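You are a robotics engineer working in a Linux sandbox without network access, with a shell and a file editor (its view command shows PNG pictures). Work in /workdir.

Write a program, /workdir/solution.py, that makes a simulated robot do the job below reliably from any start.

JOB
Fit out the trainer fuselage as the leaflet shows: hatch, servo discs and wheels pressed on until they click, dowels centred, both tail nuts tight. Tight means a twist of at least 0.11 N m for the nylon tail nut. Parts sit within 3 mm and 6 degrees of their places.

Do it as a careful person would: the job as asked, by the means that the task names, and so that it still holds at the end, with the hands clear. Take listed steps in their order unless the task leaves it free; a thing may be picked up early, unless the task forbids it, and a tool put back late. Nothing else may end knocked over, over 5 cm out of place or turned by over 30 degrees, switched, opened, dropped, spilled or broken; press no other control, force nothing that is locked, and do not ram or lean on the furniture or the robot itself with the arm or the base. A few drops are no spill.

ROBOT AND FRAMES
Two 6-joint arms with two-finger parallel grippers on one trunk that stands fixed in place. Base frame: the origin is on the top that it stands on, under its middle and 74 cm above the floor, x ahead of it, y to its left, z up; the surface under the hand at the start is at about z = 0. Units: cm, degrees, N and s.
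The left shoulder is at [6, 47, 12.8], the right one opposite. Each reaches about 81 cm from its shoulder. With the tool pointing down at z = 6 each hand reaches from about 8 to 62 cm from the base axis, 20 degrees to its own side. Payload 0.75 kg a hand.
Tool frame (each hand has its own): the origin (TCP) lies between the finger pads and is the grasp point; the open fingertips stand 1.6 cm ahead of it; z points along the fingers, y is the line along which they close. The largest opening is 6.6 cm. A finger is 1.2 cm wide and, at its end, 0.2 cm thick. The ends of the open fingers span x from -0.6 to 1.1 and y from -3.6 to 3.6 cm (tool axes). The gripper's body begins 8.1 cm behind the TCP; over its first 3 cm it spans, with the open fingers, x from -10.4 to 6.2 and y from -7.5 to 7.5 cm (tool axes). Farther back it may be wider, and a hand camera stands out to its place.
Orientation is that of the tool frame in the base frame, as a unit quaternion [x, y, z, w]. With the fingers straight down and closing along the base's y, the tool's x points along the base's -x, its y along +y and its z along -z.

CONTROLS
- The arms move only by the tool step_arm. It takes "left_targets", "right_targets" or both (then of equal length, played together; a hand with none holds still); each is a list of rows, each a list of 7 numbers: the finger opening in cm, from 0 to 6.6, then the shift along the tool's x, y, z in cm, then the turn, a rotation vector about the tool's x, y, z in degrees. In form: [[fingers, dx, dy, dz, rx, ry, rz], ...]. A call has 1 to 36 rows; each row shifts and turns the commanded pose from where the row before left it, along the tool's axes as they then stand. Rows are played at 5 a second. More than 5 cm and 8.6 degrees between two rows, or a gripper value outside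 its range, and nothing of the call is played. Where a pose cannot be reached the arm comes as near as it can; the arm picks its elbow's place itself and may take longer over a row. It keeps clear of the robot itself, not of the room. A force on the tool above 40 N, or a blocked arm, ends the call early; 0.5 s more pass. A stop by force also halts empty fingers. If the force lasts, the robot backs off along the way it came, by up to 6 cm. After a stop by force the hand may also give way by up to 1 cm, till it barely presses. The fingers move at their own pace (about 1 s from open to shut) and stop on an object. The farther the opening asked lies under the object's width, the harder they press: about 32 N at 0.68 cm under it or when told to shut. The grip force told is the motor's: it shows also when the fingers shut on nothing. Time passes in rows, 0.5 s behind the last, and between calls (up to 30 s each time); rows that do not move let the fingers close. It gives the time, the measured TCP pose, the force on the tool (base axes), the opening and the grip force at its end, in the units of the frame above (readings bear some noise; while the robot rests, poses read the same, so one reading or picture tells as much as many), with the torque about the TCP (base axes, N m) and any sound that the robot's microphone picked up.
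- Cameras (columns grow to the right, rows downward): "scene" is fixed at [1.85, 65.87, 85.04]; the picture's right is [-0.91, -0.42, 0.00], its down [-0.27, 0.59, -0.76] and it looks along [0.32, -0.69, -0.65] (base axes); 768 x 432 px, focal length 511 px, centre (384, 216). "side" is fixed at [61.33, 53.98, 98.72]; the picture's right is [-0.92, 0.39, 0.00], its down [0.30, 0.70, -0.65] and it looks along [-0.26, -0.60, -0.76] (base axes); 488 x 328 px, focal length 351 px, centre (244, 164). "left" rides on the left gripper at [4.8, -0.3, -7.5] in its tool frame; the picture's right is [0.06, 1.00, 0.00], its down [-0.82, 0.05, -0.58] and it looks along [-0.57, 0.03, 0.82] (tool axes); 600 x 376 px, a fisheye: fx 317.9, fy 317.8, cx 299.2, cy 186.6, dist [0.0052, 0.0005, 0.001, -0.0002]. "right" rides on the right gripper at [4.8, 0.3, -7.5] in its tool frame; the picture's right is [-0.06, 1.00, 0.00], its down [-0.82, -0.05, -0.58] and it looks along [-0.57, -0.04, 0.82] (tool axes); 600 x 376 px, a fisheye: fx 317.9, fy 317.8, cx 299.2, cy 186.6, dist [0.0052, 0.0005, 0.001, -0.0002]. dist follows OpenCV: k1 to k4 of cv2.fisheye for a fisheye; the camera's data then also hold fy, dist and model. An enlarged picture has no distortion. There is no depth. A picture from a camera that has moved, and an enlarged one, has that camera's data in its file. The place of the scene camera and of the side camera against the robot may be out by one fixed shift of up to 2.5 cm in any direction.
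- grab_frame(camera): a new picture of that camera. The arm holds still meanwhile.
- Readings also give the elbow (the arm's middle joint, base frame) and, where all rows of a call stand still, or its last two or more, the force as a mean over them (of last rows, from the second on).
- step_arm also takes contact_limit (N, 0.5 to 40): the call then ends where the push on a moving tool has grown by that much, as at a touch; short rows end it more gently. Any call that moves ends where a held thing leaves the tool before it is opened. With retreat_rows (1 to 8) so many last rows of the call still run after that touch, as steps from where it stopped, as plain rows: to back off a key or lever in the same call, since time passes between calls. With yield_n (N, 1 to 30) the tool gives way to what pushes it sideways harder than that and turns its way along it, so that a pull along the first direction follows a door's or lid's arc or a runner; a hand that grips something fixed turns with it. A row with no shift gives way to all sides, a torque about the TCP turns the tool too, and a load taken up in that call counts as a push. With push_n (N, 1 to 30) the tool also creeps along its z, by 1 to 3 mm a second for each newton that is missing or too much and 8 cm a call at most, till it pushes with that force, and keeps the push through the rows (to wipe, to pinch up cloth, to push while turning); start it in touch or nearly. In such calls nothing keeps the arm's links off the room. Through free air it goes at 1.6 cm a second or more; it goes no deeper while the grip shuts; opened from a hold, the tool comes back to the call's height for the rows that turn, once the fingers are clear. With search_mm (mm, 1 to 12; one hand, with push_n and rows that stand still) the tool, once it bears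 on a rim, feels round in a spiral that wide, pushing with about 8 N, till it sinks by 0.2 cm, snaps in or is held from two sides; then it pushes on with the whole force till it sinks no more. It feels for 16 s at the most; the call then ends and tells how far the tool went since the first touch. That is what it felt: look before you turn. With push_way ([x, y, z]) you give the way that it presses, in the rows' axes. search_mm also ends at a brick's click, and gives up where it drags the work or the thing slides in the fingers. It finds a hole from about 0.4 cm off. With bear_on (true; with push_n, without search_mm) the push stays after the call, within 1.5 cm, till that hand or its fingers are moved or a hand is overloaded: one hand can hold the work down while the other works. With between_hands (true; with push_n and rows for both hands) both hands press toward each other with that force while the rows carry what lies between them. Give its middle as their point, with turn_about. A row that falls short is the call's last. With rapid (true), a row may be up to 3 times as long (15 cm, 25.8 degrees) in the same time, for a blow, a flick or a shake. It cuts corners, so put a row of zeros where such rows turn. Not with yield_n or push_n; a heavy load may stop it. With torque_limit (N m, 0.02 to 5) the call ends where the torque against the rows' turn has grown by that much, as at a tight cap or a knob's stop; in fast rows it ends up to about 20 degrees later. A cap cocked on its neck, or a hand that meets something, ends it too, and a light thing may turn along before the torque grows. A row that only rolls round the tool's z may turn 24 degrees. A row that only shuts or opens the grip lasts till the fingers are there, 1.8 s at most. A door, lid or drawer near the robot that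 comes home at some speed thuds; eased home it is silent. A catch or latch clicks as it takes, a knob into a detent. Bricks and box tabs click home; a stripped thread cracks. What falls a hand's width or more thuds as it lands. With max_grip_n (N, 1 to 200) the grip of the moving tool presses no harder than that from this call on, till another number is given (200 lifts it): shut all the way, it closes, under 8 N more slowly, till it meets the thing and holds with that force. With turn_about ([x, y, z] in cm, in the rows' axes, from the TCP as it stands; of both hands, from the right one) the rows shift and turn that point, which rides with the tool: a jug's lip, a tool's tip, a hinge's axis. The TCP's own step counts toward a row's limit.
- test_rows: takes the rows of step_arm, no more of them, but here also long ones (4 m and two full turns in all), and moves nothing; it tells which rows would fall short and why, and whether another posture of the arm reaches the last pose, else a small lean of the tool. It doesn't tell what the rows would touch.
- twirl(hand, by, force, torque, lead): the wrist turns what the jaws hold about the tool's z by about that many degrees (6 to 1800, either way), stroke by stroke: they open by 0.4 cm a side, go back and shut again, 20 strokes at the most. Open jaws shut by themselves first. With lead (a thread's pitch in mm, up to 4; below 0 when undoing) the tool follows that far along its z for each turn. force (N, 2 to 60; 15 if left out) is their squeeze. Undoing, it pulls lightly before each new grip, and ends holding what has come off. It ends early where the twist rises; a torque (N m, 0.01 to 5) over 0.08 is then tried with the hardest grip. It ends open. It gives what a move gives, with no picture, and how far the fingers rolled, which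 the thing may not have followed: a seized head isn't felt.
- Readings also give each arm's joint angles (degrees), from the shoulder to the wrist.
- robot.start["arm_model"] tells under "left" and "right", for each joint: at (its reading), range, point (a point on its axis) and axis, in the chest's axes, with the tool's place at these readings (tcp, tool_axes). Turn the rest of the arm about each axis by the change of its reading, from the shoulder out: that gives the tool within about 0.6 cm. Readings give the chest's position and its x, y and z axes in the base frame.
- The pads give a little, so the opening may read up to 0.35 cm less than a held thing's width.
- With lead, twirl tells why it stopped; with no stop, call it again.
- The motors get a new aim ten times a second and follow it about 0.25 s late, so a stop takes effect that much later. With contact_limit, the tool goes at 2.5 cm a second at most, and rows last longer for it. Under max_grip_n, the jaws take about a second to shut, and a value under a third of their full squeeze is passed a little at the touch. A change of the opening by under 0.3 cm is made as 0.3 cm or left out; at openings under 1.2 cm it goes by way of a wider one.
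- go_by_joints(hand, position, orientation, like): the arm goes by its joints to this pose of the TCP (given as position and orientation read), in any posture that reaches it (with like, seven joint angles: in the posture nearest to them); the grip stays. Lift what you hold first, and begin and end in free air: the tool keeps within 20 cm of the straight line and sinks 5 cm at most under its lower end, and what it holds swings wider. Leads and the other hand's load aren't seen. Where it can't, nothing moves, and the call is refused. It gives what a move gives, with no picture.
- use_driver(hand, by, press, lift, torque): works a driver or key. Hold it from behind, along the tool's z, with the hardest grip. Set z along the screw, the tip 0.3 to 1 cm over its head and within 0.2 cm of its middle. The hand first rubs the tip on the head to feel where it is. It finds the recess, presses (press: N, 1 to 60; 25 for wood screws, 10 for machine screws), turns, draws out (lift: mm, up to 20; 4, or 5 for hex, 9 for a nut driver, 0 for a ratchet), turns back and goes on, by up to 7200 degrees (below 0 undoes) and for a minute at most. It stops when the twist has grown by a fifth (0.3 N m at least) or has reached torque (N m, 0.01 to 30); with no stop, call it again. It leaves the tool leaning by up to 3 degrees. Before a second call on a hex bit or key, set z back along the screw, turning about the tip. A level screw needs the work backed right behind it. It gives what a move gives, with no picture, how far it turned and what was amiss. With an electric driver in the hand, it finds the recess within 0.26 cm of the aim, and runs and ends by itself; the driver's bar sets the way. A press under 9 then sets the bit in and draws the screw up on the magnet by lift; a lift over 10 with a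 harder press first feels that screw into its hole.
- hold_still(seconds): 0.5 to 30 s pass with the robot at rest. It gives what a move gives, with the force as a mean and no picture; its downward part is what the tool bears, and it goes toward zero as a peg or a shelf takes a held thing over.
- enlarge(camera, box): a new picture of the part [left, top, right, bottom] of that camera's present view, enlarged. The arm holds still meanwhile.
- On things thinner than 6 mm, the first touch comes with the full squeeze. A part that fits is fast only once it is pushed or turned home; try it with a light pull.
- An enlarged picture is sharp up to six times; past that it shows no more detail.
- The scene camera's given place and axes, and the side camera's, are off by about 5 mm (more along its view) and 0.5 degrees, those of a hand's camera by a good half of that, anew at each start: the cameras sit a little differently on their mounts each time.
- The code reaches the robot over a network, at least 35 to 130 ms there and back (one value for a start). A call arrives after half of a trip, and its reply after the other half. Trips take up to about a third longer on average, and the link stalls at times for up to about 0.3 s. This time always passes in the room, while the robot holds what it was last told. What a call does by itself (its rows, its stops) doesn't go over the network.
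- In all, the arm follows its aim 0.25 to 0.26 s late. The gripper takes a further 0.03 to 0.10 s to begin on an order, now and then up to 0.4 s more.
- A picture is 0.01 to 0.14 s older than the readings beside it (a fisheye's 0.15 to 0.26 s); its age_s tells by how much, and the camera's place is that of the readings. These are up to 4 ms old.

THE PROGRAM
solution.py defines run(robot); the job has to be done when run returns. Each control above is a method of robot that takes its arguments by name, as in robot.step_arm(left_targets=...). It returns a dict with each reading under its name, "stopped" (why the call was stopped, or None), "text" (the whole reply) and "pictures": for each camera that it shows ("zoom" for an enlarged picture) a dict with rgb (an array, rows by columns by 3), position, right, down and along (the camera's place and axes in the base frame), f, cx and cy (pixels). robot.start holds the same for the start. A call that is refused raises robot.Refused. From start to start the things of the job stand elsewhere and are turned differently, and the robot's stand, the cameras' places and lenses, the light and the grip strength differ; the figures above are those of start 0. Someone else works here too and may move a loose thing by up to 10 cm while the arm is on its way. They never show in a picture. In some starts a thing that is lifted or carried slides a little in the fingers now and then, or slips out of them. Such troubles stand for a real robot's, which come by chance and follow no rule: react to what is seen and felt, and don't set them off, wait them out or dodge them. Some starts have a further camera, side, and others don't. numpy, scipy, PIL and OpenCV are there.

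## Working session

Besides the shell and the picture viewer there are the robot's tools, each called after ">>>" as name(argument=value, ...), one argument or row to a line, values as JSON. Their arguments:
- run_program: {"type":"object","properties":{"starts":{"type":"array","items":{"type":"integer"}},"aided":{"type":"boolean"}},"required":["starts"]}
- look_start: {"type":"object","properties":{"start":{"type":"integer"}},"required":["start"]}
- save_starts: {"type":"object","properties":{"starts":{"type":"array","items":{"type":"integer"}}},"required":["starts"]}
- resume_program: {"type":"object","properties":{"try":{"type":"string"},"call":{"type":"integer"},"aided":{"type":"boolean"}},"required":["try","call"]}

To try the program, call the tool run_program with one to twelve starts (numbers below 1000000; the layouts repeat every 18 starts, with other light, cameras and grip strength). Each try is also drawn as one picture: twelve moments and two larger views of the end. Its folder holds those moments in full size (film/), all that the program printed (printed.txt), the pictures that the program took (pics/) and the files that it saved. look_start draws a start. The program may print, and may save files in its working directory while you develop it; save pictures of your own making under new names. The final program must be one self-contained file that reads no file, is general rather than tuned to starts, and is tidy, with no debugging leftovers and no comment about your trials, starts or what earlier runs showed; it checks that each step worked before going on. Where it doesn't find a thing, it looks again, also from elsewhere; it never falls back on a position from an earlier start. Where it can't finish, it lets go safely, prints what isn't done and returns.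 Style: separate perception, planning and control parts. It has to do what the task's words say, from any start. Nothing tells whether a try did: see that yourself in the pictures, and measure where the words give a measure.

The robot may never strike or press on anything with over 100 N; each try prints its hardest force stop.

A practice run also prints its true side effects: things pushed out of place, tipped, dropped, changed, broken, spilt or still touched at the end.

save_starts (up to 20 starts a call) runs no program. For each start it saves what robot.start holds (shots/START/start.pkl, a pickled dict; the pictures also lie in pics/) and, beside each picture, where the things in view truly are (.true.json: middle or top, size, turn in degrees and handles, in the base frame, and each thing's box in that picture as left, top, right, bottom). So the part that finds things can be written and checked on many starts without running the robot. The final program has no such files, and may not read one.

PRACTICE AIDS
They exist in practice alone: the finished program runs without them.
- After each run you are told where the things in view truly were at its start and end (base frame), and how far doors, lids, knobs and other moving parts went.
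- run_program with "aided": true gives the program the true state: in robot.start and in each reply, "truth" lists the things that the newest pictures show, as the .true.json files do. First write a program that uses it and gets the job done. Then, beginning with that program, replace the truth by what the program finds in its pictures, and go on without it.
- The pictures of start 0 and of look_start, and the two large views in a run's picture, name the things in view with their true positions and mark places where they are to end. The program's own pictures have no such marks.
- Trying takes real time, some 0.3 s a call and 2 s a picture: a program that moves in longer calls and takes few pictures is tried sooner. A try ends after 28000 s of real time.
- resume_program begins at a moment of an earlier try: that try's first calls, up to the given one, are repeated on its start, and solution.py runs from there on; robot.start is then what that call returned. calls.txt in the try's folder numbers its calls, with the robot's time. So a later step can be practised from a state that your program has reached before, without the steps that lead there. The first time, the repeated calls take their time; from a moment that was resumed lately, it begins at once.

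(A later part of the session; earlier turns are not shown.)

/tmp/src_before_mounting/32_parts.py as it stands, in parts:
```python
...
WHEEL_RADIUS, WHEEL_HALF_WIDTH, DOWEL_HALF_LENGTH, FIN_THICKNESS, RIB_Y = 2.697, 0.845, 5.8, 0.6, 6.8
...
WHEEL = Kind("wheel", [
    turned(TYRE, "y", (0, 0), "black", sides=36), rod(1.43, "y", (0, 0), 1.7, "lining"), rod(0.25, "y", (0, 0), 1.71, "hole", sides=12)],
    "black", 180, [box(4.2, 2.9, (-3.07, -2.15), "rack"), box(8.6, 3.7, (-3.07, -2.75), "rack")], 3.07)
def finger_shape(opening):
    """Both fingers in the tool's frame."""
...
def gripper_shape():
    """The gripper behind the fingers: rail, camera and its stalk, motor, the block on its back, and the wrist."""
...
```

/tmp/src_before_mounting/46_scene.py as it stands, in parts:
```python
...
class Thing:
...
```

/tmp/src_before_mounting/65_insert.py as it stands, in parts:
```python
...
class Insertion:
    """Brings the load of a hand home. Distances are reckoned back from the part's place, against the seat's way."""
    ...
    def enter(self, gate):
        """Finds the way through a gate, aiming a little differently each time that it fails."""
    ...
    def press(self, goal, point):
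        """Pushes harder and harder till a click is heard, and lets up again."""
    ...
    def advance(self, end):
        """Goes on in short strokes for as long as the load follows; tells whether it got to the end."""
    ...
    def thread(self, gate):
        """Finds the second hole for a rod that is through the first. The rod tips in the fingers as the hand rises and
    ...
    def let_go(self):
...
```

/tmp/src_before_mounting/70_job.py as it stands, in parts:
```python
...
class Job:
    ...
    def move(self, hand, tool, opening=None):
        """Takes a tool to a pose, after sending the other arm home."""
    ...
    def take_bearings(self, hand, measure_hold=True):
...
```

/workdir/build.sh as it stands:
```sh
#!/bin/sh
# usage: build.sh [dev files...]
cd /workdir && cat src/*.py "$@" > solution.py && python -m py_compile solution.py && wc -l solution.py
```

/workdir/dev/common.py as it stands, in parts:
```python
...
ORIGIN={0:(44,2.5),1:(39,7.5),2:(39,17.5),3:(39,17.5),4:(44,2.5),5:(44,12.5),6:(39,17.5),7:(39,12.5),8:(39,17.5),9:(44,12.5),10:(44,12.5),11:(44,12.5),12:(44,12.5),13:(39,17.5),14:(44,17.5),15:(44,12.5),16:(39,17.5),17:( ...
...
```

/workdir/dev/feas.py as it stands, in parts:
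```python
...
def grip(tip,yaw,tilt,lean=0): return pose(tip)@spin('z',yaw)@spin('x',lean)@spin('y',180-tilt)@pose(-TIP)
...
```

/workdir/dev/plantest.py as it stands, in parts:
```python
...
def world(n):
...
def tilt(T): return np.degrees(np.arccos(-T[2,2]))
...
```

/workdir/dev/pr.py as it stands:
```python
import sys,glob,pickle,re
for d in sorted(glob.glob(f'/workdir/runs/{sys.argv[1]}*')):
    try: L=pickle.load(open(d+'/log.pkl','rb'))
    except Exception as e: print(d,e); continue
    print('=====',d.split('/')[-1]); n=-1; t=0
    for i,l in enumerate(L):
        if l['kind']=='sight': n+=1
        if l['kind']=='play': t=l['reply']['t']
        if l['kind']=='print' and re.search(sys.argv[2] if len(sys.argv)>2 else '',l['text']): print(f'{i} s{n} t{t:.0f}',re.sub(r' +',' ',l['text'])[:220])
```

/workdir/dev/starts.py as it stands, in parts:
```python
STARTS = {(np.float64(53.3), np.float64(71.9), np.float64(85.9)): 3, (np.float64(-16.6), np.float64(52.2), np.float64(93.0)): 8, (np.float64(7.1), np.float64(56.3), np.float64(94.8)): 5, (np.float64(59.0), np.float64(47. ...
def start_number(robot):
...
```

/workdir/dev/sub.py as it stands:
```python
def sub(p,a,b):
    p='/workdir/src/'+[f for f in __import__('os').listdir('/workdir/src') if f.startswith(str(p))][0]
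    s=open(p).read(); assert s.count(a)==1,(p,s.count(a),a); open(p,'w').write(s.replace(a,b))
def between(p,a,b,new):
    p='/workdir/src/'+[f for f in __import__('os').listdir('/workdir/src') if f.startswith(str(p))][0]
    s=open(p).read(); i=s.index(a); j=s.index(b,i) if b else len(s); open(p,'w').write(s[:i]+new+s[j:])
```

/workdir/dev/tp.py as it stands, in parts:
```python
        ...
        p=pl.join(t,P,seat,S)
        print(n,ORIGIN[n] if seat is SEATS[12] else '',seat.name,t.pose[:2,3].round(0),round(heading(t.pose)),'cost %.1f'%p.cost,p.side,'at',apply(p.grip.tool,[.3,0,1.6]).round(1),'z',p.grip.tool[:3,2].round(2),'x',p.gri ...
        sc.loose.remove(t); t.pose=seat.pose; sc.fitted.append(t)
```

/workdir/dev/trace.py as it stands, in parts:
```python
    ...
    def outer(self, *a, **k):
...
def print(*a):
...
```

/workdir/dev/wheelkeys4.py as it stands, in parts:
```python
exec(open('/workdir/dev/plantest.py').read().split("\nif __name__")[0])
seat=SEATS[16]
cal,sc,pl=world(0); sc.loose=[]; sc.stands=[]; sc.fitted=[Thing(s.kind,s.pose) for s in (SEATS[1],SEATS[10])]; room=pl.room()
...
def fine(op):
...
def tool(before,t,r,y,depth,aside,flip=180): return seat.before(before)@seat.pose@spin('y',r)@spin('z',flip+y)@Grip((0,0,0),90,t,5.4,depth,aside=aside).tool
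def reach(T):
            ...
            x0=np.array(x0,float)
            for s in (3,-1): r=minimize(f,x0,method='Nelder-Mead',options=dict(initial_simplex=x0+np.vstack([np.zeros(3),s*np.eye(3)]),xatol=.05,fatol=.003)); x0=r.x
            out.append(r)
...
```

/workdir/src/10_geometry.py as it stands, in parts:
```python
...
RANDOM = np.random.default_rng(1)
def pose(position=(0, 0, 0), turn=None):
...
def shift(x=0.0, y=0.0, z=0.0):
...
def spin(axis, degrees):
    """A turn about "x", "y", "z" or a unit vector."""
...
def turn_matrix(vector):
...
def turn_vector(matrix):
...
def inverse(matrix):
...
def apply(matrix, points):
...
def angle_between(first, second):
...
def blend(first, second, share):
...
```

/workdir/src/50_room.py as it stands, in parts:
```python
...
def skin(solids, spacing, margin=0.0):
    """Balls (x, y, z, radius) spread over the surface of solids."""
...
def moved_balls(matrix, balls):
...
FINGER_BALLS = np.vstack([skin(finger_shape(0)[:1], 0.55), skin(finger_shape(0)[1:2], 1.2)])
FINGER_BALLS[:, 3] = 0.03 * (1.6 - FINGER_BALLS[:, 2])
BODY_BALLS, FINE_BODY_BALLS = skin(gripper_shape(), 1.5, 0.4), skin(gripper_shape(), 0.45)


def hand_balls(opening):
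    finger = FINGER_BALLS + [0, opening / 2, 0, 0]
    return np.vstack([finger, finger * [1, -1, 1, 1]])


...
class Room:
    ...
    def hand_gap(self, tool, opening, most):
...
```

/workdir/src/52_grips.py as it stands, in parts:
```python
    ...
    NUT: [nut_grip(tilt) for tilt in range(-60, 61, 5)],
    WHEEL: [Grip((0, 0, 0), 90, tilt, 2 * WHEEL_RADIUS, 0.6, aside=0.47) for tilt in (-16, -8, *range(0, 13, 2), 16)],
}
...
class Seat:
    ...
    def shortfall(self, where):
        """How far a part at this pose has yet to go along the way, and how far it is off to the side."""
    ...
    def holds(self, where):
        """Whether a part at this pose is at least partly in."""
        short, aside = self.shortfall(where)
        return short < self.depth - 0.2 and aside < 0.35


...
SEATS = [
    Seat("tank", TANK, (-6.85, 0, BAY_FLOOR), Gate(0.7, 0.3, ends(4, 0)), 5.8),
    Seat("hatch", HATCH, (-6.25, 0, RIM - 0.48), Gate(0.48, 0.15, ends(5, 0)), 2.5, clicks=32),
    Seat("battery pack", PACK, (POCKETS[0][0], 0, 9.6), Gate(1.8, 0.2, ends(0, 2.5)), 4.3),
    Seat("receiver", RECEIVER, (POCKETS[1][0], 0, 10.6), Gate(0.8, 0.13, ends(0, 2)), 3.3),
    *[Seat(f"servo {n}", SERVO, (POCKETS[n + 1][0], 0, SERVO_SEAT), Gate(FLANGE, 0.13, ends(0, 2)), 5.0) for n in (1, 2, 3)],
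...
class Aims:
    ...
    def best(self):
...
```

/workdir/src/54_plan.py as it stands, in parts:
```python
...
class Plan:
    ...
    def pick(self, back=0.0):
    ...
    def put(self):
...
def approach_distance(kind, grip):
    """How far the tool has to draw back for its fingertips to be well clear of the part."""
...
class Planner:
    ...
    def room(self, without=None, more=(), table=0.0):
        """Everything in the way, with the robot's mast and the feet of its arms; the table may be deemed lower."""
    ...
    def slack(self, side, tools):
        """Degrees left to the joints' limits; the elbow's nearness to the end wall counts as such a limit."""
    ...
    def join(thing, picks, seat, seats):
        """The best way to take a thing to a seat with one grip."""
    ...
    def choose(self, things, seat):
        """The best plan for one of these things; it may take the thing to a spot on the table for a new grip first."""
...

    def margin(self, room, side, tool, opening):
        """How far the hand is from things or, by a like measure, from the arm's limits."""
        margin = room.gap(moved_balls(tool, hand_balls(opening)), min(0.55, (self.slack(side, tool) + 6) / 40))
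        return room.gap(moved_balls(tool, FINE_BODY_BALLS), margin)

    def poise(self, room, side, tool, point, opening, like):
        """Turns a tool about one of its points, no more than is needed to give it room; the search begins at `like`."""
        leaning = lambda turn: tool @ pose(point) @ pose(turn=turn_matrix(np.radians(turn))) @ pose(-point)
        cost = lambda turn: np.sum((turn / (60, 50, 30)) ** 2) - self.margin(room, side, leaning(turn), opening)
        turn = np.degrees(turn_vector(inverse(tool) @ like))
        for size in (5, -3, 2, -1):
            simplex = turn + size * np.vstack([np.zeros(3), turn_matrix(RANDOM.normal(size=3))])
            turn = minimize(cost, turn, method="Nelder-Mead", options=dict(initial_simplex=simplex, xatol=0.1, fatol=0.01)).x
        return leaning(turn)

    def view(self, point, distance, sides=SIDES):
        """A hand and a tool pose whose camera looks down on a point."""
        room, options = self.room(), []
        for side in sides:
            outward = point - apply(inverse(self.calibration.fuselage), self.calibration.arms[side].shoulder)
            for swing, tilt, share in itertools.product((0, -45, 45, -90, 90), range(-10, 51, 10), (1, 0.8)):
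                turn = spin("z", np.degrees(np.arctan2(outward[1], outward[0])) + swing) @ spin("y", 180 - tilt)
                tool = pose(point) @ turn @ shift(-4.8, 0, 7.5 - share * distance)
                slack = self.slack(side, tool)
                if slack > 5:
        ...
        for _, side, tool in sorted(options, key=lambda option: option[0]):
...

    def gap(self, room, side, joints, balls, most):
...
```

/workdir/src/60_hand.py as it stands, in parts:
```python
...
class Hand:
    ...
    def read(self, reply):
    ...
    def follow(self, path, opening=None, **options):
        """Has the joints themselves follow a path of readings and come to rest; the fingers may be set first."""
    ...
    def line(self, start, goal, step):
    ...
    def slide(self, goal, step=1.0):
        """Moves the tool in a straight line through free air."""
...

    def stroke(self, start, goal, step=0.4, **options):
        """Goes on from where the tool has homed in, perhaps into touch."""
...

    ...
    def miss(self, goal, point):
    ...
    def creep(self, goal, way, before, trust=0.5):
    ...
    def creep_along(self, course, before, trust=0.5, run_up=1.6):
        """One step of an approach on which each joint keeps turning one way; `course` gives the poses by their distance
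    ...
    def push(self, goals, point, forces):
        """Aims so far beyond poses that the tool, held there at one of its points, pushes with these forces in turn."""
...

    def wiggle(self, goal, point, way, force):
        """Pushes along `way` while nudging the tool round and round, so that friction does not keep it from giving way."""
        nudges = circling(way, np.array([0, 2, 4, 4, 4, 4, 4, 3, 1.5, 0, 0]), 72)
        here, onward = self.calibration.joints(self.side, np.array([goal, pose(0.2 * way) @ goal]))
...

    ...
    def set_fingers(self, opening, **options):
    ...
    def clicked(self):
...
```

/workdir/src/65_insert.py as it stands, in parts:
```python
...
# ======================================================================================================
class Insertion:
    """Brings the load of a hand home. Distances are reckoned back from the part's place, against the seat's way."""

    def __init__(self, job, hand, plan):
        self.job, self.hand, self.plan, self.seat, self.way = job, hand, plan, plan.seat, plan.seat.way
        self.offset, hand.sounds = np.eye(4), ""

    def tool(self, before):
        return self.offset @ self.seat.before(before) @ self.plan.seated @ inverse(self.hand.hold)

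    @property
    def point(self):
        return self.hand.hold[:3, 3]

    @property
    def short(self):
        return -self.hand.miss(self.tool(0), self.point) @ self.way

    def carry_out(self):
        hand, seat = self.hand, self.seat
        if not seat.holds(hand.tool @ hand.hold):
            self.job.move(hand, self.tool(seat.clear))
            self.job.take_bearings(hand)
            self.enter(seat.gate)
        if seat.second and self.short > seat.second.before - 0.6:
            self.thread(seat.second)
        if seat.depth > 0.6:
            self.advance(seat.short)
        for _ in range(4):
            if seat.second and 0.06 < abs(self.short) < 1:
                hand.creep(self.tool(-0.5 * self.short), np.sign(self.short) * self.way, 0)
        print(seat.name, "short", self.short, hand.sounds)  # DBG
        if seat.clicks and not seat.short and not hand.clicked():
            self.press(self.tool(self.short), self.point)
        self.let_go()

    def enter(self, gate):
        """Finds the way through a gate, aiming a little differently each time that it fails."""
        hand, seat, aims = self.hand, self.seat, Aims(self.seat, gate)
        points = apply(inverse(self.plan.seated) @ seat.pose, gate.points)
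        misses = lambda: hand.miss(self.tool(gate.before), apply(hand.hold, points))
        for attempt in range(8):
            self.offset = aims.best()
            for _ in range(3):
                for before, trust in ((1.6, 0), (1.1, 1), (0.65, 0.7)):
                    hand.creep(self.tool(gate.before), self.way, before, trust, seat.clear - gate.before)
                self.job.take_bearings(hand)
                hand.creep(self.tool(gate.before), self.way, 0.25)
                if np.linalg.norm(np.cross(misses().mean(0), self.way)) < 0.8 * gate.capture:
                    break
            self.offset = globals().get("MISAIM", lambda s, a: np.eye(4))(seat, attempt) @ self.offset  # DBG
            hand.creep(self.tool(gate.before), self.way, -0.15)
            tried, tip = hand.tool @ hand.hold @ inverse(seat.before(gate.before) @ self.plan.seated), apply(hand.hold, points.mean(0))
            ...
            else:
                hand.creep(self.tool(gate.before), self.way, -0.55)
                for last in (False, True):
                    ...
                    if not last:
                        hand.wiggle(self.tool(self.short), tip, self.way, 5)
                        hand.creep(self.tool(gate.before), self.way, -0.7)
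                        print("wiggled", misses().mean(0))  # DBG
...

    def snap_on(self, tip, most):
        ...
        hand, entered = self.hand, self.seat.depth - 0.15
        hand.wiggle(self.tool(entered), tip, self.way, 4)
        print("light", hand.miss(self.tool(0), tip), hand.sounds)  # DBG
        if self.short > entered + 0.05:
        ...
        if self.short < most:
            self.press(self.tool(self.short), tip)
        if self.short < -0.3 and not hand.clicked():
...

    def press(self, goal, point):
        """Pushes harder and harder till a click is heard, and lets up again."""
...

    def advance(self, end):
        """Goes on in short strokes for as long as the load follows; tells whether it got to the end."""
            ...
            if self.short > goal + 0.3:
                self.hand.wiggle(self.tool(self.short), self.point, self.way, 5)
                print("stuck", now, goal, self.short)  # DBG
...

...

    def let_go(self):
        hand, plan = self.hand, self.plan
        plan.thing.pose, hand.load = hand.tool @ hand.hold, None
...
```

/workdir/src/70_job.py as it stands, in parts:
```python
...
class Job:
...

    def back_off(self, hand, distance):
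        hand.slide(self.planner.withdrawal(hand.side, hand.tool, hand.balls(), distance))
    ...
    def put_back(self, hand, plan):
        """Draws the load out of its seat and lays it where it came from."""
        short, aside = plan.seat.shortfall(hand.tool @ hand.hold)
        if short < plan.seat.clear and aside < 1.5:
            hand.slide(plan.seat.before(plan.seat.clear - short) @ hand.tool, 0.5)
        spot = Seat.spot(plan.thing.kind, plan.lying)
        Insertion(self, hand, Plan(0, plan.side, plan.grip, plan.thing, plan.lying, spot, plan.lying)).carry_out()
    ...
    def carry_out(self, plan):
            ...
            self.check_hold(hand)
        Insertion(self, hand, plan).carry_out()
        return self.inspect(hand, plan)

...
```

```bash
cd /workdir && cat > dev/wheelkeys5.py <<'EOF'
exec(open('/workdir/dev/wheelkeys4.py').read().split("\nif __name__")[0].replace("split(\"\\nif __name__\")","split(\"\\nif __na\"+\"me__\")"))
for depth,aside in eval(sys.argv[1]):
    print(depth,aside)
    for d in (0,.4,.85,1.3,1.75,2.2,2.5):
        F=fine(5.15); out=[]
        def f(x):
            T=tool(d,*x,depth,aside); return -min(room.gap(moved_balls(T,FINE_BODY_BALLS),1),room.gap(moved_balls(T,F),1)-.05,reach(T)-.15)+max(abs(x[2])-(2+2.5*d),0)
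        for x0 in ((5.3*d,-16+3*d,2*d),(5.3*d,-14,-2),(5.3*d-2,-19+d,2)):
            x0=np.array(x0,float)
            for s in (2,-1): r=minimize(f,x0,method='Nelder-Mead',options=dict(initial_simplex=x0+np.vstack([np.zeros(3),s*np.eye(3)]),xatol=.05,fatol=.003)); x0=r.x
            out.append(r)
        print('  d',d,*['%s %.2f'%(r.x.round(1),-r.fun) for r in out],flush=True)
EOF
(python3 dev/wheelkeys5.py "((.3,.6),(.3,.35))" > /tmp/a.txt &  python3 dev/wheelkeys5.py "((.1,.6),(.1,.35))" > /tmp/b.txt; wait; cat /tmp/a.txt /tmp/b.txt)
```

```text
0.3 0.6
  d 0 [ -1.8 -18.4   1.6] 0.16 [ -1.8 -18.3   1.8] 0.16 [ -1.8 -18.4   1.7] 0.16
  d 0.4 [  1.4 -15.4  -2.1] 0.16 [  1.4 -15.4  -2.2] 0.16 [ -0.4 -18.3   1.2] 0.06
  d 0.85 [  3.5 -14.6  -2.4] 0.24 [  3.5 -14.6  -2.4] 0.24 [  5.4 -18.    2. ] -0.06
  d 1.3 [ 7.5 -9.6  5.2] 0.03 [  6.1 -13.1  -4.6] 0.21 [  7.7 -17.8   2.2] -0.04
  d 1.75 [ 9.3 -9.   5.5] 0.10 [  8.5 -11.9  -6.3] 0.22 [  8.5 -11.9  -6.3] 0.22
  d 2.2 [11.4 -8.   5.9] 0.19 [ 11.  -11.   -7.5] 0.16 [ 11.  -10.6  -7.5] 0.16
  d 2.5 [12.5 -7.4  6.9] 0.22 [12.8 -9.7 -8.2] 0.15 [12.8 -9.8 -8.2] 0.16
0.3 0.35
  d 0 [ -2.6 -18.6   1.9] 0.18 [ -2.6 -18.6   2. ] 0.18 [ -2.6 -18.6   1.9] 0.18
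  d 0.4 [  0.1 -16.   -1.8] 0.13 [  0.1 -16.   -1.8] 0.12 [ -1.4 -18.3   1.6] 0.15
  d 0.85 [  2.3 -15.1  -2.3] 0.19 [  2.4 -15.1  -2.2] 0.18 [  4.2 -18.1   1.8] -0.10
  d 1.3 [  4.7 -13.9  -3.4] 0.23 [  4.7 -13.9  -3.4] 0.23 [  5.2 -17.9   2.2] -0.05
  d 1.75 [ 8.6 -9.   2.6] 0.03 [  7.1 -12.7  -5.4] 0.21 [  7.1 -12.7  -5.4] 0.21
  d 2.2 [10.2 -8.3  6.6] 0.15 [  9.5 -11.7  -7.2] 0.21 [  9.5 -11.7  -7.2] 0.20
  d 2.5 [11.6 -7.8  5.6] 0.18 [11.6 -7.8  5.5] 0.18 [ 11.1 -11.3  -8.2] 0.19
0.1 0.6
  d 0 [ -1.3 -17.9   2. ] 0.22 [ -1.3 -17.9   2. ] 0.23 [ -1.3 -17.9   2. ] 0.22
  d 0.4 [  1.2 -15.8  -1. ] 0.20 [  1.2 -15.8  -1.1] 0.20 [  0.5 -16.7  -0.2] 0.18
  d 0.85 [  3.6 -14.4  -2.5] 0.22 [  3.7 -14.4  -2.5] 0.22 [  3.7 -14.6  -2.2] 0.21
  d 1.3 [ 7.8 -9.5  1.1] 0.01 [  6.1 -13.   -4.4] 0.21 [  7.8 -17.7   2.4] -0.08
  d 1.75 [ 9.7 -8.6  3.4] 0.09 [  8.4 -12.   -6.2] 0.20 [  8.4 -12.   -6.2] 0.20
  d 2.2 [11.3 -8.   6.2] 0.18 [ 11.  -10.7  -7.5] 0.20 [ 11.  -10.8  -7.5] 0.21
  d 2.5 [12.6 -7.4  6.6] 0.25 [ 12.6 -10.   -8.2] 0.16 [ 12.6 -10.1  -8.2] 0.16
0.1 0.35
  d 0 [ -2.4 -18.3   1.9] 0.17 [ -2.2 -17.9   0.8] 0.15 [ -2.4 -18.3   2. ] 0.17
  d 0.4 [ -0.4 -17.3   1.1] 0.24 [ -0.4 -17.3   1. ] 0.24 [ -0.4 -17.3   1. ] 0.24
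  d 0.85 [  2.3 -15.2  -1.6] 0.22 [  2.3 -15.2  -1.6] 0.22 [  2.3 -15.2  -1.6] 0.22
  d 1.3 [  6.4 -10.2   2.1] -0.01 [  4.7 -13.8  -3.4] 0.21 [  6.7 -17.9   2.1] -0.08
  d 1.75 [ 8.3 -9.2  4.9] 0.06 [  7.1 -12.6  -5.2] 0.21 [  9.1 -17.3   2.1] -0.08
  d 2.2 [10.1 -8.4  6.5] 0.13 [  9.5 -11.7  -7. ] 0.22 [  9.5 -11.7  -7. ] 0.22
  d 2.5 [11.6 -7.7  5.9] 0.19 [ 11.1 -10.9  -8. ] 0.21 [ 11.1 -11.2  -8.2] 0.22
```

```bash
cd /workdir && cat > /tmp/e1.py <<'EOF'
exec(open('/workdir/dev/sub.py').read())
sub(52,"2 * WHEEL_RADIUS, 0.6, aside=0.47) for tilt","2 * WHEEL_RADIUS, 0.25) for tilt")
sub(52,"return short < self.depth - 0.2 and aside < 0.35","return -1 - self.depth < short < self.depth - 0.2 and aside < 0.35")
sub(50,"""def hand_balls(opening):
    finger = FINGER_BALLS + [0, opening / 2, 0, 0]
""","""def hand_balls(opening, finger=FINGER_BALLS):
    finger = finger + [0, opening / 2, 0, 0]
""")
sub(50,"BODY_BALLS, FINE_BODY_BALLS = skin(gripper_shape(), 1.5, 0.4), skin(gripper_shape(), 0.45)\n",
"BODY_BALLS = skin(gripper_shape(), 1.5, 0.4)\nFINE_FINGER_BALLS, FINE_BODY_BALLS = skin(finger_shape(0)[:2], 0.3, 0.06), skin(gripper_shape(), 0.45)\n")
between(54,"    def margin(self, room","    def view(self, point","""    def margin(self, room, side, tool, opening):
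        \"\"\"How far the hand is from things or, by a like measure, from the arm's limits.\"\"\"
        reach = min(0.55, (self.slack(side, tool) + 8) / 45)
        return room.gap(moved_balls(tool, FINE_BODY_BALLS), room.gap(moved_balls(tool, hand_balls(opening, FINE_FINGER_BALLS)), reach))

    def poise(self, room, side, tool, point, opening, like, spread):
        \"\"\"Turns a tool about one of its points, no more than is needed to give it room. The search begins with turns
        of about `spread` degrees from the pose `like`.\"\"\"
        leaning = lambda turn: tool @ pose(point) @ pose(turn=turn_matrix(np.radians(turn))) @ pose(-point)
        cost = lambda turn: np.sum((turn / (60, 50, 40)) ** 2) - self.margin(room, side, leaning(turn), opening)
        turns = np.degrees(turn_vector(inverse(tool) @ like)) + spread * RANDOM.normal(size=(8 * spread ** 2, 3))
        turn = min(turns, key=cost)
        for size in (2, -1):
            simplex = turn + size * np.vstack([np.zeros(3), turn_matrix(RANDOM.normal(size=3))])
            turn = minimize(cost, turn, method="Nelder-Mead", options=dict(initial_simplex=simplex, xatol=0.15, fatol=0.01)).x
        return leaning(turn)

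""")
sub(60,"""    def stroke(self, start""","""    def trace(self, poses):
        self.follow(np.vstack([self.line(start, goal, 0.6) for start, goal in zip([self.tool, *poses], poses)]))

    def stroke(self, start""")
sub(60,"""    def wiggle(self, goal, point, way, force):""","""    def wiggle(self, goal, point, way, force, nudge):""")
sub(60,"np.array([0, 2, 4, 4, 4, 4, 4, 3, 1.5, 0, 0])","nudge * np.array([0, 0.5, 1, 1, 1, 1, 1, 0.75, 0.4, 0, 0])")

between(65,"class Insertion:","    def enter(self","""class Insertion:
    \"\"\"Brings the load of a hand home. Distances are reckoned back from the part's place, against the seat's way.\"\"\"
    NUDGE = 4

    def __init__(self, job, hand, plan):
        self.job, self.hand, self.plan, self.seat, self.way = job, hand, plan, plan.seat, plan.seat.way
        self.offset, self.clear, hand.sounds = np.eye(4), plan.seat.clear, ""

    def tool(self, before):
        return self.offset @ self.seat.before(before) @ self.plan.seated @ inverse(self.hand.hold)

    @property
    def point(self):
        return self.hand.hold[:3, 3]

    @property
    def short(self):
        return -self.hand.miss(self.tool(0), self.point) @ self.way

    def wiggle(self, goal, point, force):
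        self.hand.wiggle(goal, point, self.way, force, self.NUDGE)

    def carry_out(self):
        hand, seat = self.hand, self.seat
        if not seat.holds(hand.tool @ hand.hold):
            self.come_near()
            self.enter(seat.gate)
        if seat.second and self.short > seat.second.before - 0.6:
            self.thread(seat.second)
        if seat.depth > 0.6:
            self.advance(seat.short)
        for _ in range(4):
            if seat.second and 0.06 < abs(self.short) < 1:
                hand.creep(self.tool(-0.5 * self.short), np.sign(self.short) * self.way, 0)
        print(seat.name, "short", self.short, hand.sounds)  # DBG
        for _ in range(2):
            if seat.clicks and not hand.clicked():
                self.press(self.point)
        self.plan.thing.pose, hand.load = hand.tool @ hand.hold, None
        hand.set_fingers(self.plan.grip.loose)
        self.leave()

    def come_near(self):
        self.job.move(self.hand, self.tool(self.clear))
        self.job.take_bearings(self.hand)

    def leave(self):
        self.job.back_off(self.hand, approach_distance(self.seat.kind, self.plan.grip))

    def draw_out(self):
        self.hand.slide(self.seat.before(self.clear - self.short) @ self.hand.tool, 0.5)

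""")
sub(65,"""        for attempt in range(8):
            self.offset = aims.best()
""","""        creep = lambda *step: hand.creep_along(lambda back: self.tool(gate.before + back), *step, run_up=self.clear - gate.before)
        for attempt in range(8):
            self.offset = aims.best()
""")
sub(65,"""                    hand.creep(self.tool(gate.before), self.way, before, trust, seat.clear - gate.before)
                self.job.take_bearings(hand)
                hand.creep(self.tool(gate.before), self.way, 0.25)
""","""                    creep(before, trust)
                self.job.take_bearings(hand)
                creep(0.25)
""")
sub(65,"hand.creep(self.tool(gate.before), self.way, -0.15)","creep(-0.15)")
sub(65,"hand.creep(self.tool(gate.before), self.way, -0.55)","creep(-0.55)")
sub(65,"""                        hand.wiggle(self.tool(self.short), tip, self.way, 5)
                        hand.creep(self.tool(gate.before), self.way, -0.7)""","""                        self.wiggle(self.tool(self.short), tip, 5)
                        creep(-0.7)""")
sub(65,"""        hand.wiggle(self.tool(entered), tip, self.way, 4)
        print("light\"""","""        self.wiggle(self.tool(entered), tip, 4)
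        print("light\"""")
sub(65,"            hand.wiggle(self.tool(entered), tip, self.way, 4)","            self.wiggle(self.tool(entered), tip, 4)")
sub(65,"self.press(self.tool(self.short), tip)","self.press(tip)")
between(65,"    def press(self","    def advance(self","""    def press(self, point):
        \"\"\"Pushes harder and harder till a click is heard, and lets up again.\"\"\"
        short = self.short
        for share in (0.45, 0.72, 1):
            try:
                if not self.hand.clicked():
                    short = min(short, self.short + 0.1)
                    self.wiggle(self.tool(short), point, share * self.seat.clicks)
                    print("press", share, self.hand.miss(self.tool(0), point), self.hand.reply[self.hand.side + "_force"], self.hand.sounds)  # DBG
            except Stopped:
                print("press stopped", share, self.hand.reply["stopped"], self.hand.miss(self.tool(0), point), self.hand.sounds)  # DBG
                break
        self.hand.push(self.tool(short), point, np.outer([4, 0, 0], self.way))

""")
sub(65,"self.hand.wiggle(self.tool(self.short), self.point, self.way, 5)","self.wiggle(self.tool(self.short), self.point, 5)")
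between(65,"\n    def let_go(self",None,"""

class Mounting(Insertion):
    \"\"\"Slides a wheel onto its axle. The wheel can swivel between the fingers, so the hand turns about the mouth of
    its hub, as it goes, to wherever there is room.\"\"\"
    NUDGE = 0

    def __init__(self, job, hand, plan):
        super().__init__(job, hand, plan)
        self.room, self.leans = job.planner.room(hand.load), {}
        self.lay_course()

    @property
    def mouth(self):
        return apply(self.hand.hold @ inverse(self.plan.seated) @ self.seat.pose, self.seat.gate.points[0])

    def poise(self, tool, like, spread=2):
        return self.job.planner.poise(self.room, self.hand.side, tool, self.mouth, self.hand.opening + 0.15, like, spread)

    def lay_course(self):
        \"\"\"Finds the turn of the hand at some places along the axle's line, as far out as there is room.\"\"\"
        tool, self.leans = self.plan.put() @ spin("y", 6), {}
        for before in (0, 0.5, 1, 1.6, self.seat.clear, 3.8):
            tool = self.poise(super().tool(before), tool, 2 if before else 6)
            margin = self.job.planner.margin(self.room, self.hand.side, tool, self.hand.opening + 0.15)
            if before <= self.seat.clear or margin > 0.4:
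                self.leans[before], self.clear = turn_vector(inverse(self.plan.put()) @ tool), before
            print("lean", before, np.degrees(turn_vector(inverse(self.plan.put()) @ tool)), margin)  # DBG

    def tool(self, before):
        leaning = [np.interp(before, list(self.leans), angles) for angles in np.transpose(list(self.leans.values()))]
        turn = self.plan.put()[:3, :3] @ turn_matrix(leaning)
        return pose(apply(super().tool(before), self.mouth) - turn @ self.mouth, turn)

    def upward(self, tool):
        \"\"\"Poses that lead from this one up into the open.\"\"\"
        poses = [tool]
        for _ in range(3):
            poses.append(self.poise(shift(z=1.2) @ poses[-1], poses[-1], 1))
        return poses

    def come_near(self):
        self.job.move(self.hand, self.upward(self.tool(self.clear))[-1])
        self.job.take_bearings(self.hand)
        self.lay_course()
        self.hand.trace(self.upward(self.tool(self.clear))[::-1])
        print("down", self.hand.miss(self.tool(self.clear), self.mouth), self.hand.reply[self.hand.side + "_force"])  # DBG

    def leave(self):
        self.hand.trace(self.upward(self.hand.tool))

    def draw_out(self):
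        self.hand.trace([self.tool(before) for before in self.leans if before > self.short] + self.upward(self.tool(self.clear)))
""")
sub(70,"""        short, aside = plan.seat.shortfall(hand.tool @ hand.hold)
        if short < plan.seat.clear and aside < 1.5:
            hand.slide(plan.seat.before(plan.seat.clear - short) @ hand.tool, 0.5)
""","""        short, aside = plan.seat.shortfall(hand.tool @ hand.hold)
        if -1 < short < plan.seat.clear + 0.3 and aside < 1.5:
            self.insertion(hand, plan).draw_out()
""")
sub(70,"""        Insertion(self, hand, plan).carry_out()
        return self.inspect""","""        self.insertion(hand, plan).carry_out()
        return self.inspect""")
sub(70,"""    def back_off(self, hand""","""    def insertion(self, hand, plan):
        return (Mounting if plan.seat.kind is WHEEL else Insertion)(self, hand, plan)

    def back_off(self, hand""")
EOF
python3 /tmp/e1.py && ./build.sh && cat > dev/wheelplan.py <<'EOF'
exec(open('/workdir/dev/plantest.py').read().split("\nif __name__")[0])
class O: pass
for n in map(int,sys.argv[1:]):
    cal,sc,pl=world(n); sc.loose=[t for t in sc.loose if t.kind is WHEEL]; sc.fitted=[Thing(s.kind,s.pose) for s in SEATS[:16]]
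    for seat in SEATS[16:17]:
        t0=time.time(); p=pl.choose(sc.loose,seat)
        if p is None: print(n,seat.name,'NONE'); continue
        print(n,ORIGIN[n],seat.name,p.side,'cost %.1f'%p.cost,'grip tilt %.0f'%np.degrees(np.arcsin((inverse(p.grip.tool))[2,1])),'tool z',p.put()[:3,2].round(2),'x',p.put()[:3,0].round(2),'pick tilt %.0f'%tilt(p.pick()),'%.1fs'%(time.time()-t0))
        job,hand=O(),O(); job.planner=pl; hand.side=p.side; hand.load=p.thing; hand.hold=shift(*RANDOM.normal((.1,0,0),(.08,0,.08)))@inverse(p.grip.tool); hand.opening=5.06
        t0=time.time(); m=Mounting(job,hand,p); t1=time.time(); up=m.upward(m.tool(m.clear)); hand.opening=6.1; out=m.upward(m.tool(0))
        print('  %.1fs %.1fs'%(t1-t0,time.time()-t1),' '.join('%.1f:%.2f'%(d,pl.margin(m.room,p.side,m.tool(d),5.2)) for d in np.arange(-.2,m.clear+.01,.225)))
        print('  up',[(round(pl.margin(m.room,p.side,blend(a,b,s),5.2),2)) for a,b in zip(up,up[1:]) for s in (.5,1)],[round(angle_between(a,b)) for a,b in zip(up,up[1:])],'coarse',m.room.hand_gap(up[-1],5.2,2))
        print('  out',[(round(pl.margin(m.room,p.side,blend(a,b,s),6.1),2)) for a,b in zip(out,out[1:]) for s in (0,.5)],[round(angle_between(a,b)) for a,b in zip(out,out[1:])],'coarse',m.room.hand_gap(out[-1],6.1,2))
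EOF
python3 dev/wheelplan.py 0 4 0 4 5 2 | sed 's/np.float64//g' | cut -c1-200
```

```text
2207 solution.py
0 (44, 2.5) right wheel right cost 7.1 grip tilt 10 tool z [ 0.25 -0.17 -0.95] x [ 0.04  0.98 -0.17] pick tilt 26 1.9s
lean 0 [-3.77 12.79 -1.04] 0.12593810622577806
lean 0.5 [-2.9  11.51  0.3 ] 0.03648236900445667
lean 1 [0.7  6.49 2.18] 0.21034788297432874
lean 1.6 [3.11 3.12 4.36] 0.19476978236249204
lean 2.5 [ 5.85 -1.77  7.65] 0.19072848731281183
lean 3.8 [ 8.8  -8.97 12.13] 0.19234498847197484
  5.3s 2.3s -0.2:0.09 0.0:0.12 0.2:0.07 0.5:0.04 0.7:-0.05 0.9:0.11 1.2:0.21 1.4:0.19 1.6:0.20 1.8:0.19 2.0:0.19 2.3:0.20 2.5:0.19
  up [(0.21), (0.24), (0.24), (0.36), (0.46), 0.55] [1, 2, 4] coarse 0.25207786038826396
  out [(0.13), (0.02), (0.35), (0.46), 0.55, (0.52)] [4, 6, 1] coarse 0.23989964982882783
4 (44, 2.5) right wheel right cost 7.5 grip tilt 10 tool z [ 0.25 -0.17 -0.95] x [ 0.04  0.98 -0.17] pick tilt 31 2.1s
lean 0 [-2.54 12.55  0.71] 0.08784223983955286
lean 0.5 [0.02 9.19 1.34] 0.11823009443570211
lean 1 [0.61 6.78 2.3 ] 0.2000328640736866
lean 1.6 [2.84 3.42 4.37] 0.19981421793304577
lean 2.5 [ 5.69 -1.48  7.31] 0.1851788441756939
lean 3.8 [ 7.52 -7.38 -6.48] 0.30322023704063256
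  3.9s 1.5s -0.2:-0.01 0.0:0.07 0.2:0.03 0.5:0.11 0.7:0.15 0.9:0.18 1.2:0.20 1.4:0.21 1.6:0.20 1.8:0.20 2.0:0.20 2.3:0.19 2.5:0.18
  up [(0.21), (0.24), (0.24), (0.36), (0.41), 0.55] [1, 2, 4] coarse 0.258913736136709
  out [(0.09), (-0.07), (0.35), (0.46), 0.55, (0.55)] [4, 5, 1] coarse 0.15406634603857972
0 (44, 2.5) right wheel right cost 7.1 grip tilt 10 tool z [ 0.25 -0.17 -0.95] x [ 0.04  0.98 -0.17] pick tilt 26 1.3s
lean 0 [-3.39 12.09 -2.35] 0.15033707270741914
lean 0.5 [-3.51 10.77 -0.83] 0.06725121811779644
lean 1 [0.84 6.28 1.83] 0.20855300204808458
lean 1.6 [3.18 2.96 4.55] 0.19733374483974686
lean 2.5 [ 5.89 -1.93  7.54] 0.1905875396978432
lean 3.8 [ 8.87 -9.18 12.15] 0.20054516561368985
  3.5s 1.9s -0.2:-0.02 0.0:0.15 0.2:0.12 0.5:0.07 0.7:-0.07 0.9:0.11 1.2:0.19 1.4:0.18 1.6:0.20 1.8:0.19 2.0:0.19 2.3:0.19 2.5:0.19
  up [(0.21), (0.25), (0.24), (0.37), (0.47), 0.55] [1, 3, 4] coarse 0.25132846685012067
  out [(0.15), (-0.02), (0.37), (0.45), 0.55, 0.55] [4, 5, 1] coarse 0.15639469269410566
4 (44, 2.5) right wheel right cost 7.5 grip tilt 10 tool z [ 0.25 -0.17 -0.95] x [ 0.04  0.98 -0.17] pick tilt 31 1.2s
lean 0 [-1.03 11.67  2.41] 0.05862430732315538
lean 0.5 [0.06 9.04 2.48] 0.1309702411691401
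lean 1 [0.7  6.45 2.21] 0.2111709194782474
lean 1.6 [3.05 3.06 4.6 ] 0.2044519653922099
lean 2.5 [ 5.87 -1.86  7.62] 0.18739608315553064
lean 3.8 [ 7.12 -7.19 -8.53] 0.30863316365468957
  4.0s 2.0s -0.2:-0.14 0.0:0.06 0.2:0.09 0.5:0.13 0.7:0.16 0.9:0.20 1.2:0.21 1.4:0.21 1.6:0.20 1.8:0.20 2.0:0.18 2.3:0.17 2.5:0.19
  up [(0.21), (0.24), (0.23), (0.34), (0.4), 0.55] [1, 2, 4] coarse 0.24611128846281216
  out [(0.06), (-0.11), (0.26), (0.42), 0.55, (0.47)] [3, 6, 1] coarse 0.27899440556031985
5 (44, 12.5) right wheel left cost 1.3 grip tilt 4 tool z [-0.67 -0.07 -0.74] x [-0.05  1.   -0.05] pick tilt 4 1.5s
lean 0 [2.82 8.79 0.05] 0.498016583730454
lean 0.5 [2.76 6.03 0.14] 0.5333447400429567
lean 1 [0.03 3.26 0.01] 0.55
lean 1.6 [0.09 0.3  0.03] 0.55
lean 2.5 [ 0.27 -0.63  0.01] 0.55
lean 3.8 [ 1.5  -3.87  0.02] 0.55
  3.5s 1.0s -0.2:0.30 0.0:0.50 0.2:0.52 0.5:0.53 0.7:0.54 0.9:0.55 1.2:0.55 1.4:0.55 1.6:0.55 1.8:0.55 2.0:0.55 2.3:0.55 2.5:0.55 2.7:0.55 2.9:0.55 3.2:0.55 3.4:0.55 3.6:0.55
  up [0.55, 0.55, 0.55, 0.55, 0.55, 0.55] [0, 0, 0] coarse 1.761525809354851
  out [(0.5), (0.51), (0.53), (0.54), (0.55), 0.55] [3, 2, 0] coarse 0.15897833380588755
2 (39, 17.5) right wheel left cost 0.1 grip tilt 2 tool z [-0.41 -0.03 -0.91] x [-0.01  1.   -0.03] pick tilt 6 1.7s
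lean 0 [ 0.13  5.68 -0.  ] 0.55
lean 0.5 [-0.16  2.65  0.07] 0.55
lean 1 [-0.08  0.02 -0.01] 0.55
lean 1.6 [ 0.02 -0.01 -0.04] 0.55
lean 2.5 [-0.05  0.05  0.04] 0.55
lean 3.8 [0.01 0.05 0.01] 0.55
  2.1s 0.6s -0.2:0.35 0.0:0.55 0.2:0.55 0.5:0.55 0.7:0.55 0.9:0.55 1.2:0.55 1.4:0.55 1.6:0.55 1.8:0.55 2.0:0.55 2.3:0.55 2.5:0.55 2.7:0.55 2.9:0.55 3.2:0.55 3.4:0.55 3.6:0.55
  up [0.55, 0.55, 0.55, 0.55, 0.55, 0.55] [0, 0, 0] coarse 2
  out [0.55, 0.55, 0.55, 0.55, 0.55, 0.55] [0, 0, 0] coarse 1.7299276778427464
```

```bash
cd /workdir && python3 - <<'EOF'
exec(open('/workdir/dev/sub.py').read())
sub(52,"2 * WHEEL_RADIUS, 0.25) for tilt","2 * WHEEL_RADIUS, 0.2) for tilt")
EOF
cat /tmp/tp.py; python3 dev/pr.py 026_start12 '' | grep -v "scan\|light\|rubbed\|misaim" | sed -n '14,75p' | cut -c1-170; python3 dev/pr.py 026_start5 'disc' | cut -c1-170
```

```text
exec(open('/workdir/dev/plantest.py').read().split("if __name__")[0])
print({k.name:len(g) for k,g in GRIPS.items()})
for n in (1,2,6,8,9,13):
    cal,sc,pl=world(n)
    t=[t for t in sc.loose if t.kind is TAILPLANE][0]; t0=time.time()
    a,b,due=pl.nudge(t,SEATS[12]); t1=time.time()-t0; was=t.pose; t.pose=due; p=pl.choose([t],SEATS[12]); sh=apply(inverse(cal.fuselage),cal.arms['right'].shoulder)
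    print(n,was[:2,3],round(heading(was)),'->',due[:2,3],round(heading(due)),'poke',a[:3,3],b[:3,3],'z',a[:3,2],'x',a[:3,0],cal.joints('right',a).round(),f'{t1:.1f}s',round(p.cost,1),p.pick()[:3,3].round(1),round(tilt(p.pick())),'r',round(np.linalg.norm((p.pick()[:3,3]-sh)[:2]),1))
185 s30 t204 servo 3 seen 0.93 short 0.01 aside 0.03 angle 1.18
196 s31 t217 servo disc grip miss [-0.32 -0.17 0.06] width -0.2 tilt 0.62 right 33.1
232 s36 t229 servo disc 1 try 0 miss [-0.03 -0.13 -0.1 ]
236 s36 t245 press 0.45 [-0.11 -0.14 -0.12] [2.2, 1.2, 14.5] snap
238 s36 t246 servo disc 1 short 0.19 snap
244 s37 t249 servo disc 1 seen 0.75 short -0.03 aside 0.14 angle 5.87
255 s38 t261 servo disc grip miss [-0.15 0.03 0.02] width -0.2 tilt 6.99 right 33.1
273 s41 t268 servo disc 2 try 0 miss [-0.23 -0.12 0.07]
277 s41 t277 press 0.45 [-0.25 -0.04 -0.14] [0.1, -0.6, 18.4] snap
279 s41 t278 servo disc 2 short 0.12 snap
285 s42 t281 servo disc 2 seen 0.83 short 0.01 aside 0.08 angle 0.94
296 s43 t292 servo disc grip miss [-0.04 0.04 -0.09] width -0.2 tilt 14.44 right 32.9
302 s44 t294 servo disc 3 TROUBLE it is not in the hand as it was at [-34.99 9.53 0.51] from [-34.99 9.53 0.51]
317 s46 t295 spot try 0 miss [ 0.01 -0.03 0.01]
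318 s46 t295 spot short 0.01 
328 s47 t310 servo disc 3 NOT SEATED
338 s48 t322 servo disc grip miss [-0.09 0.03 -0.1 ] width -0.2 tilt 14.97 right 33.0
358 s51 t333 servo disc 3 try 0 miss [-0.17 -0.1 -0.15]
362 s51 t343 press 0.45 [-0.11 -0. -0.06] [0.9, -0.5, 16.1] 
364 s51 t346 press 0.72 [-0.12 -0.05 -0.17] [0.4, -0.3, 22.4] snap
366 s51 t347 servo disc 3 short 0.06 snap
372 s52 t350 servo disc 3 seen 0.9 short 0.09 aside 0.07 angle 0.58
383 s53 t360 dowel grip miss [-0.29 -0.04 -0.29] width -0.17 tilt 19.79 right 33.0
420 s58 t364 front dowel try 0 miss [ 0.05 -0.14 -0.05]
428 s59 t379 wiggled [ 0.52 0.29 -0.1 ]
456 s62 t379 front dowel try 1 miss [ 0.18 0.1 -0.05]
460 s62 t394 wiggled [ 0.28 -0.2 -0.04]
468 s63 t394 front dowel TROUBLE it is not in the hand as it was at [-10.12 13.79 1.75] from [-10.12 13.79 1.75]
501 s67 t423 front dowel NOT SEATED
511 s68 t434 dowel grip miss [-0.05 -0.06 0.11] width -0.14 tilt 29.96 left 32.9
546 s73 t439 front dowel try 0 miss [ 0.05 -0.12 -0.1 ]
561 s75 t462 thread 0 [ 0.05 -0.45 -0.1 ]
564 s75 t466 stuck 1.75 1.05 1.01
567 s75 t468 front dowel short -0.04 
573 s76 t471 front dowel seen 0.67 short 0.37 aside 0.01 angle 0.17
574 s76 t471 front dowel NOT SEATED
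584 s77 t479 dowel grip miss [ 0.04 0.09 -0.29] width -0.14 tilt 30.22 left 32.9
589 s77 t481 front dowel short 0.06 
595 s78 t485 front dowel seen 0.69 short 0.05 aside 0.02 angle 0.16
601 s79 t498 rear dowel TROUBLE it is not where it was at [-13.02 12.1 1.87] from [-13.02 12.1 1.87]
608 s80 t501 rear dowel NOT SEATED
612 s81 t506 rear dowel TROUBLE it is not where it was at [-16.36 12.68 1.85] from [-16.36 12.68 1.85]
622 s82 t512 rear dowel NOT SEATED
626 s83 t517 rear dowel TROUBLE it is not where it was at [-16.4 13.35 1.86] from [-16.4 13.35 1.86]
636 s84 t524 rear dowel NOT SEATED
646 s85 t535 dowel grip miss [-0.27 0.14 -0.42] width -0.6 tilt 40.21 right 24.9
647 s85 t535 rear dowel TROUBLE the fingers missed it at [-16.03 12.45 1.88] from [-16.03 12.45 1.88]
656 s86 t541 notice(kind, rest, colouring):
 ~~~~~~^^^^^^^^^^^^^^^^^^^^^^^
 File "solution.py", line 768, in notice
 template = Template(kind, apply(inverse(start), eye))
 File "solution.py", line 695, in __init__
 depth, paint, _ = 
657 s86 t541 real 1121 cpu 94
===== 026_start5
178 s29 t193 servo disc grip miss [-0.01 -0.06 0.19] width -0.19 tilt 0.61 right 32.6
198 s32 t201 servo disc 1 try 0 miss [-0.06 -0.13 -0.09]
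206 s32 t215 servo disc 1 short 0.03 snap
212 s33 t218 servo disc 1 seen 0.77 short -0.14 aside 0.19 angle 5.98
223 s34 t230 servo disc grip miss [-0.27 0.01 0.24] width -0.19 tilt 0.53 right 33.0
242 s37 t236 servo disc 2 try 0 miss [ 0.1 0.06 -0.14]
248 s37 t247 servo disc 2 short 0.11 snap
254 s38 t250 servo disc 2 seen 0.76 short -0.11 aside 0.12 angle 6.66
265 s39 t262 servo disc grip miss [-0.07 -0.07 -0.09] width -0.19 tilt 14.96 right 33.3
271 s40 t263 servo disc 3 TROUBLE it is not in the hand as it was at [-36.89 9.15 0.49] from [-36.89 9.15 0.49]
299 s43 t280 servo disc 3 NOT SEATED
309 s44 t293 servo disc grip miss [-0.01 -0.1 -0.07] width -0.19 tilt 15.11 right 32.9
328 s47 t304 servo disc 3 try 0 miss [-0.17 -0.07 -0.18]
334 s47 t315 servo disc 3 short 0.07 snap
340 s48 t318 servo disc 3 seen 0.91 short 0.08 aside 0.07 angle 0.57
```

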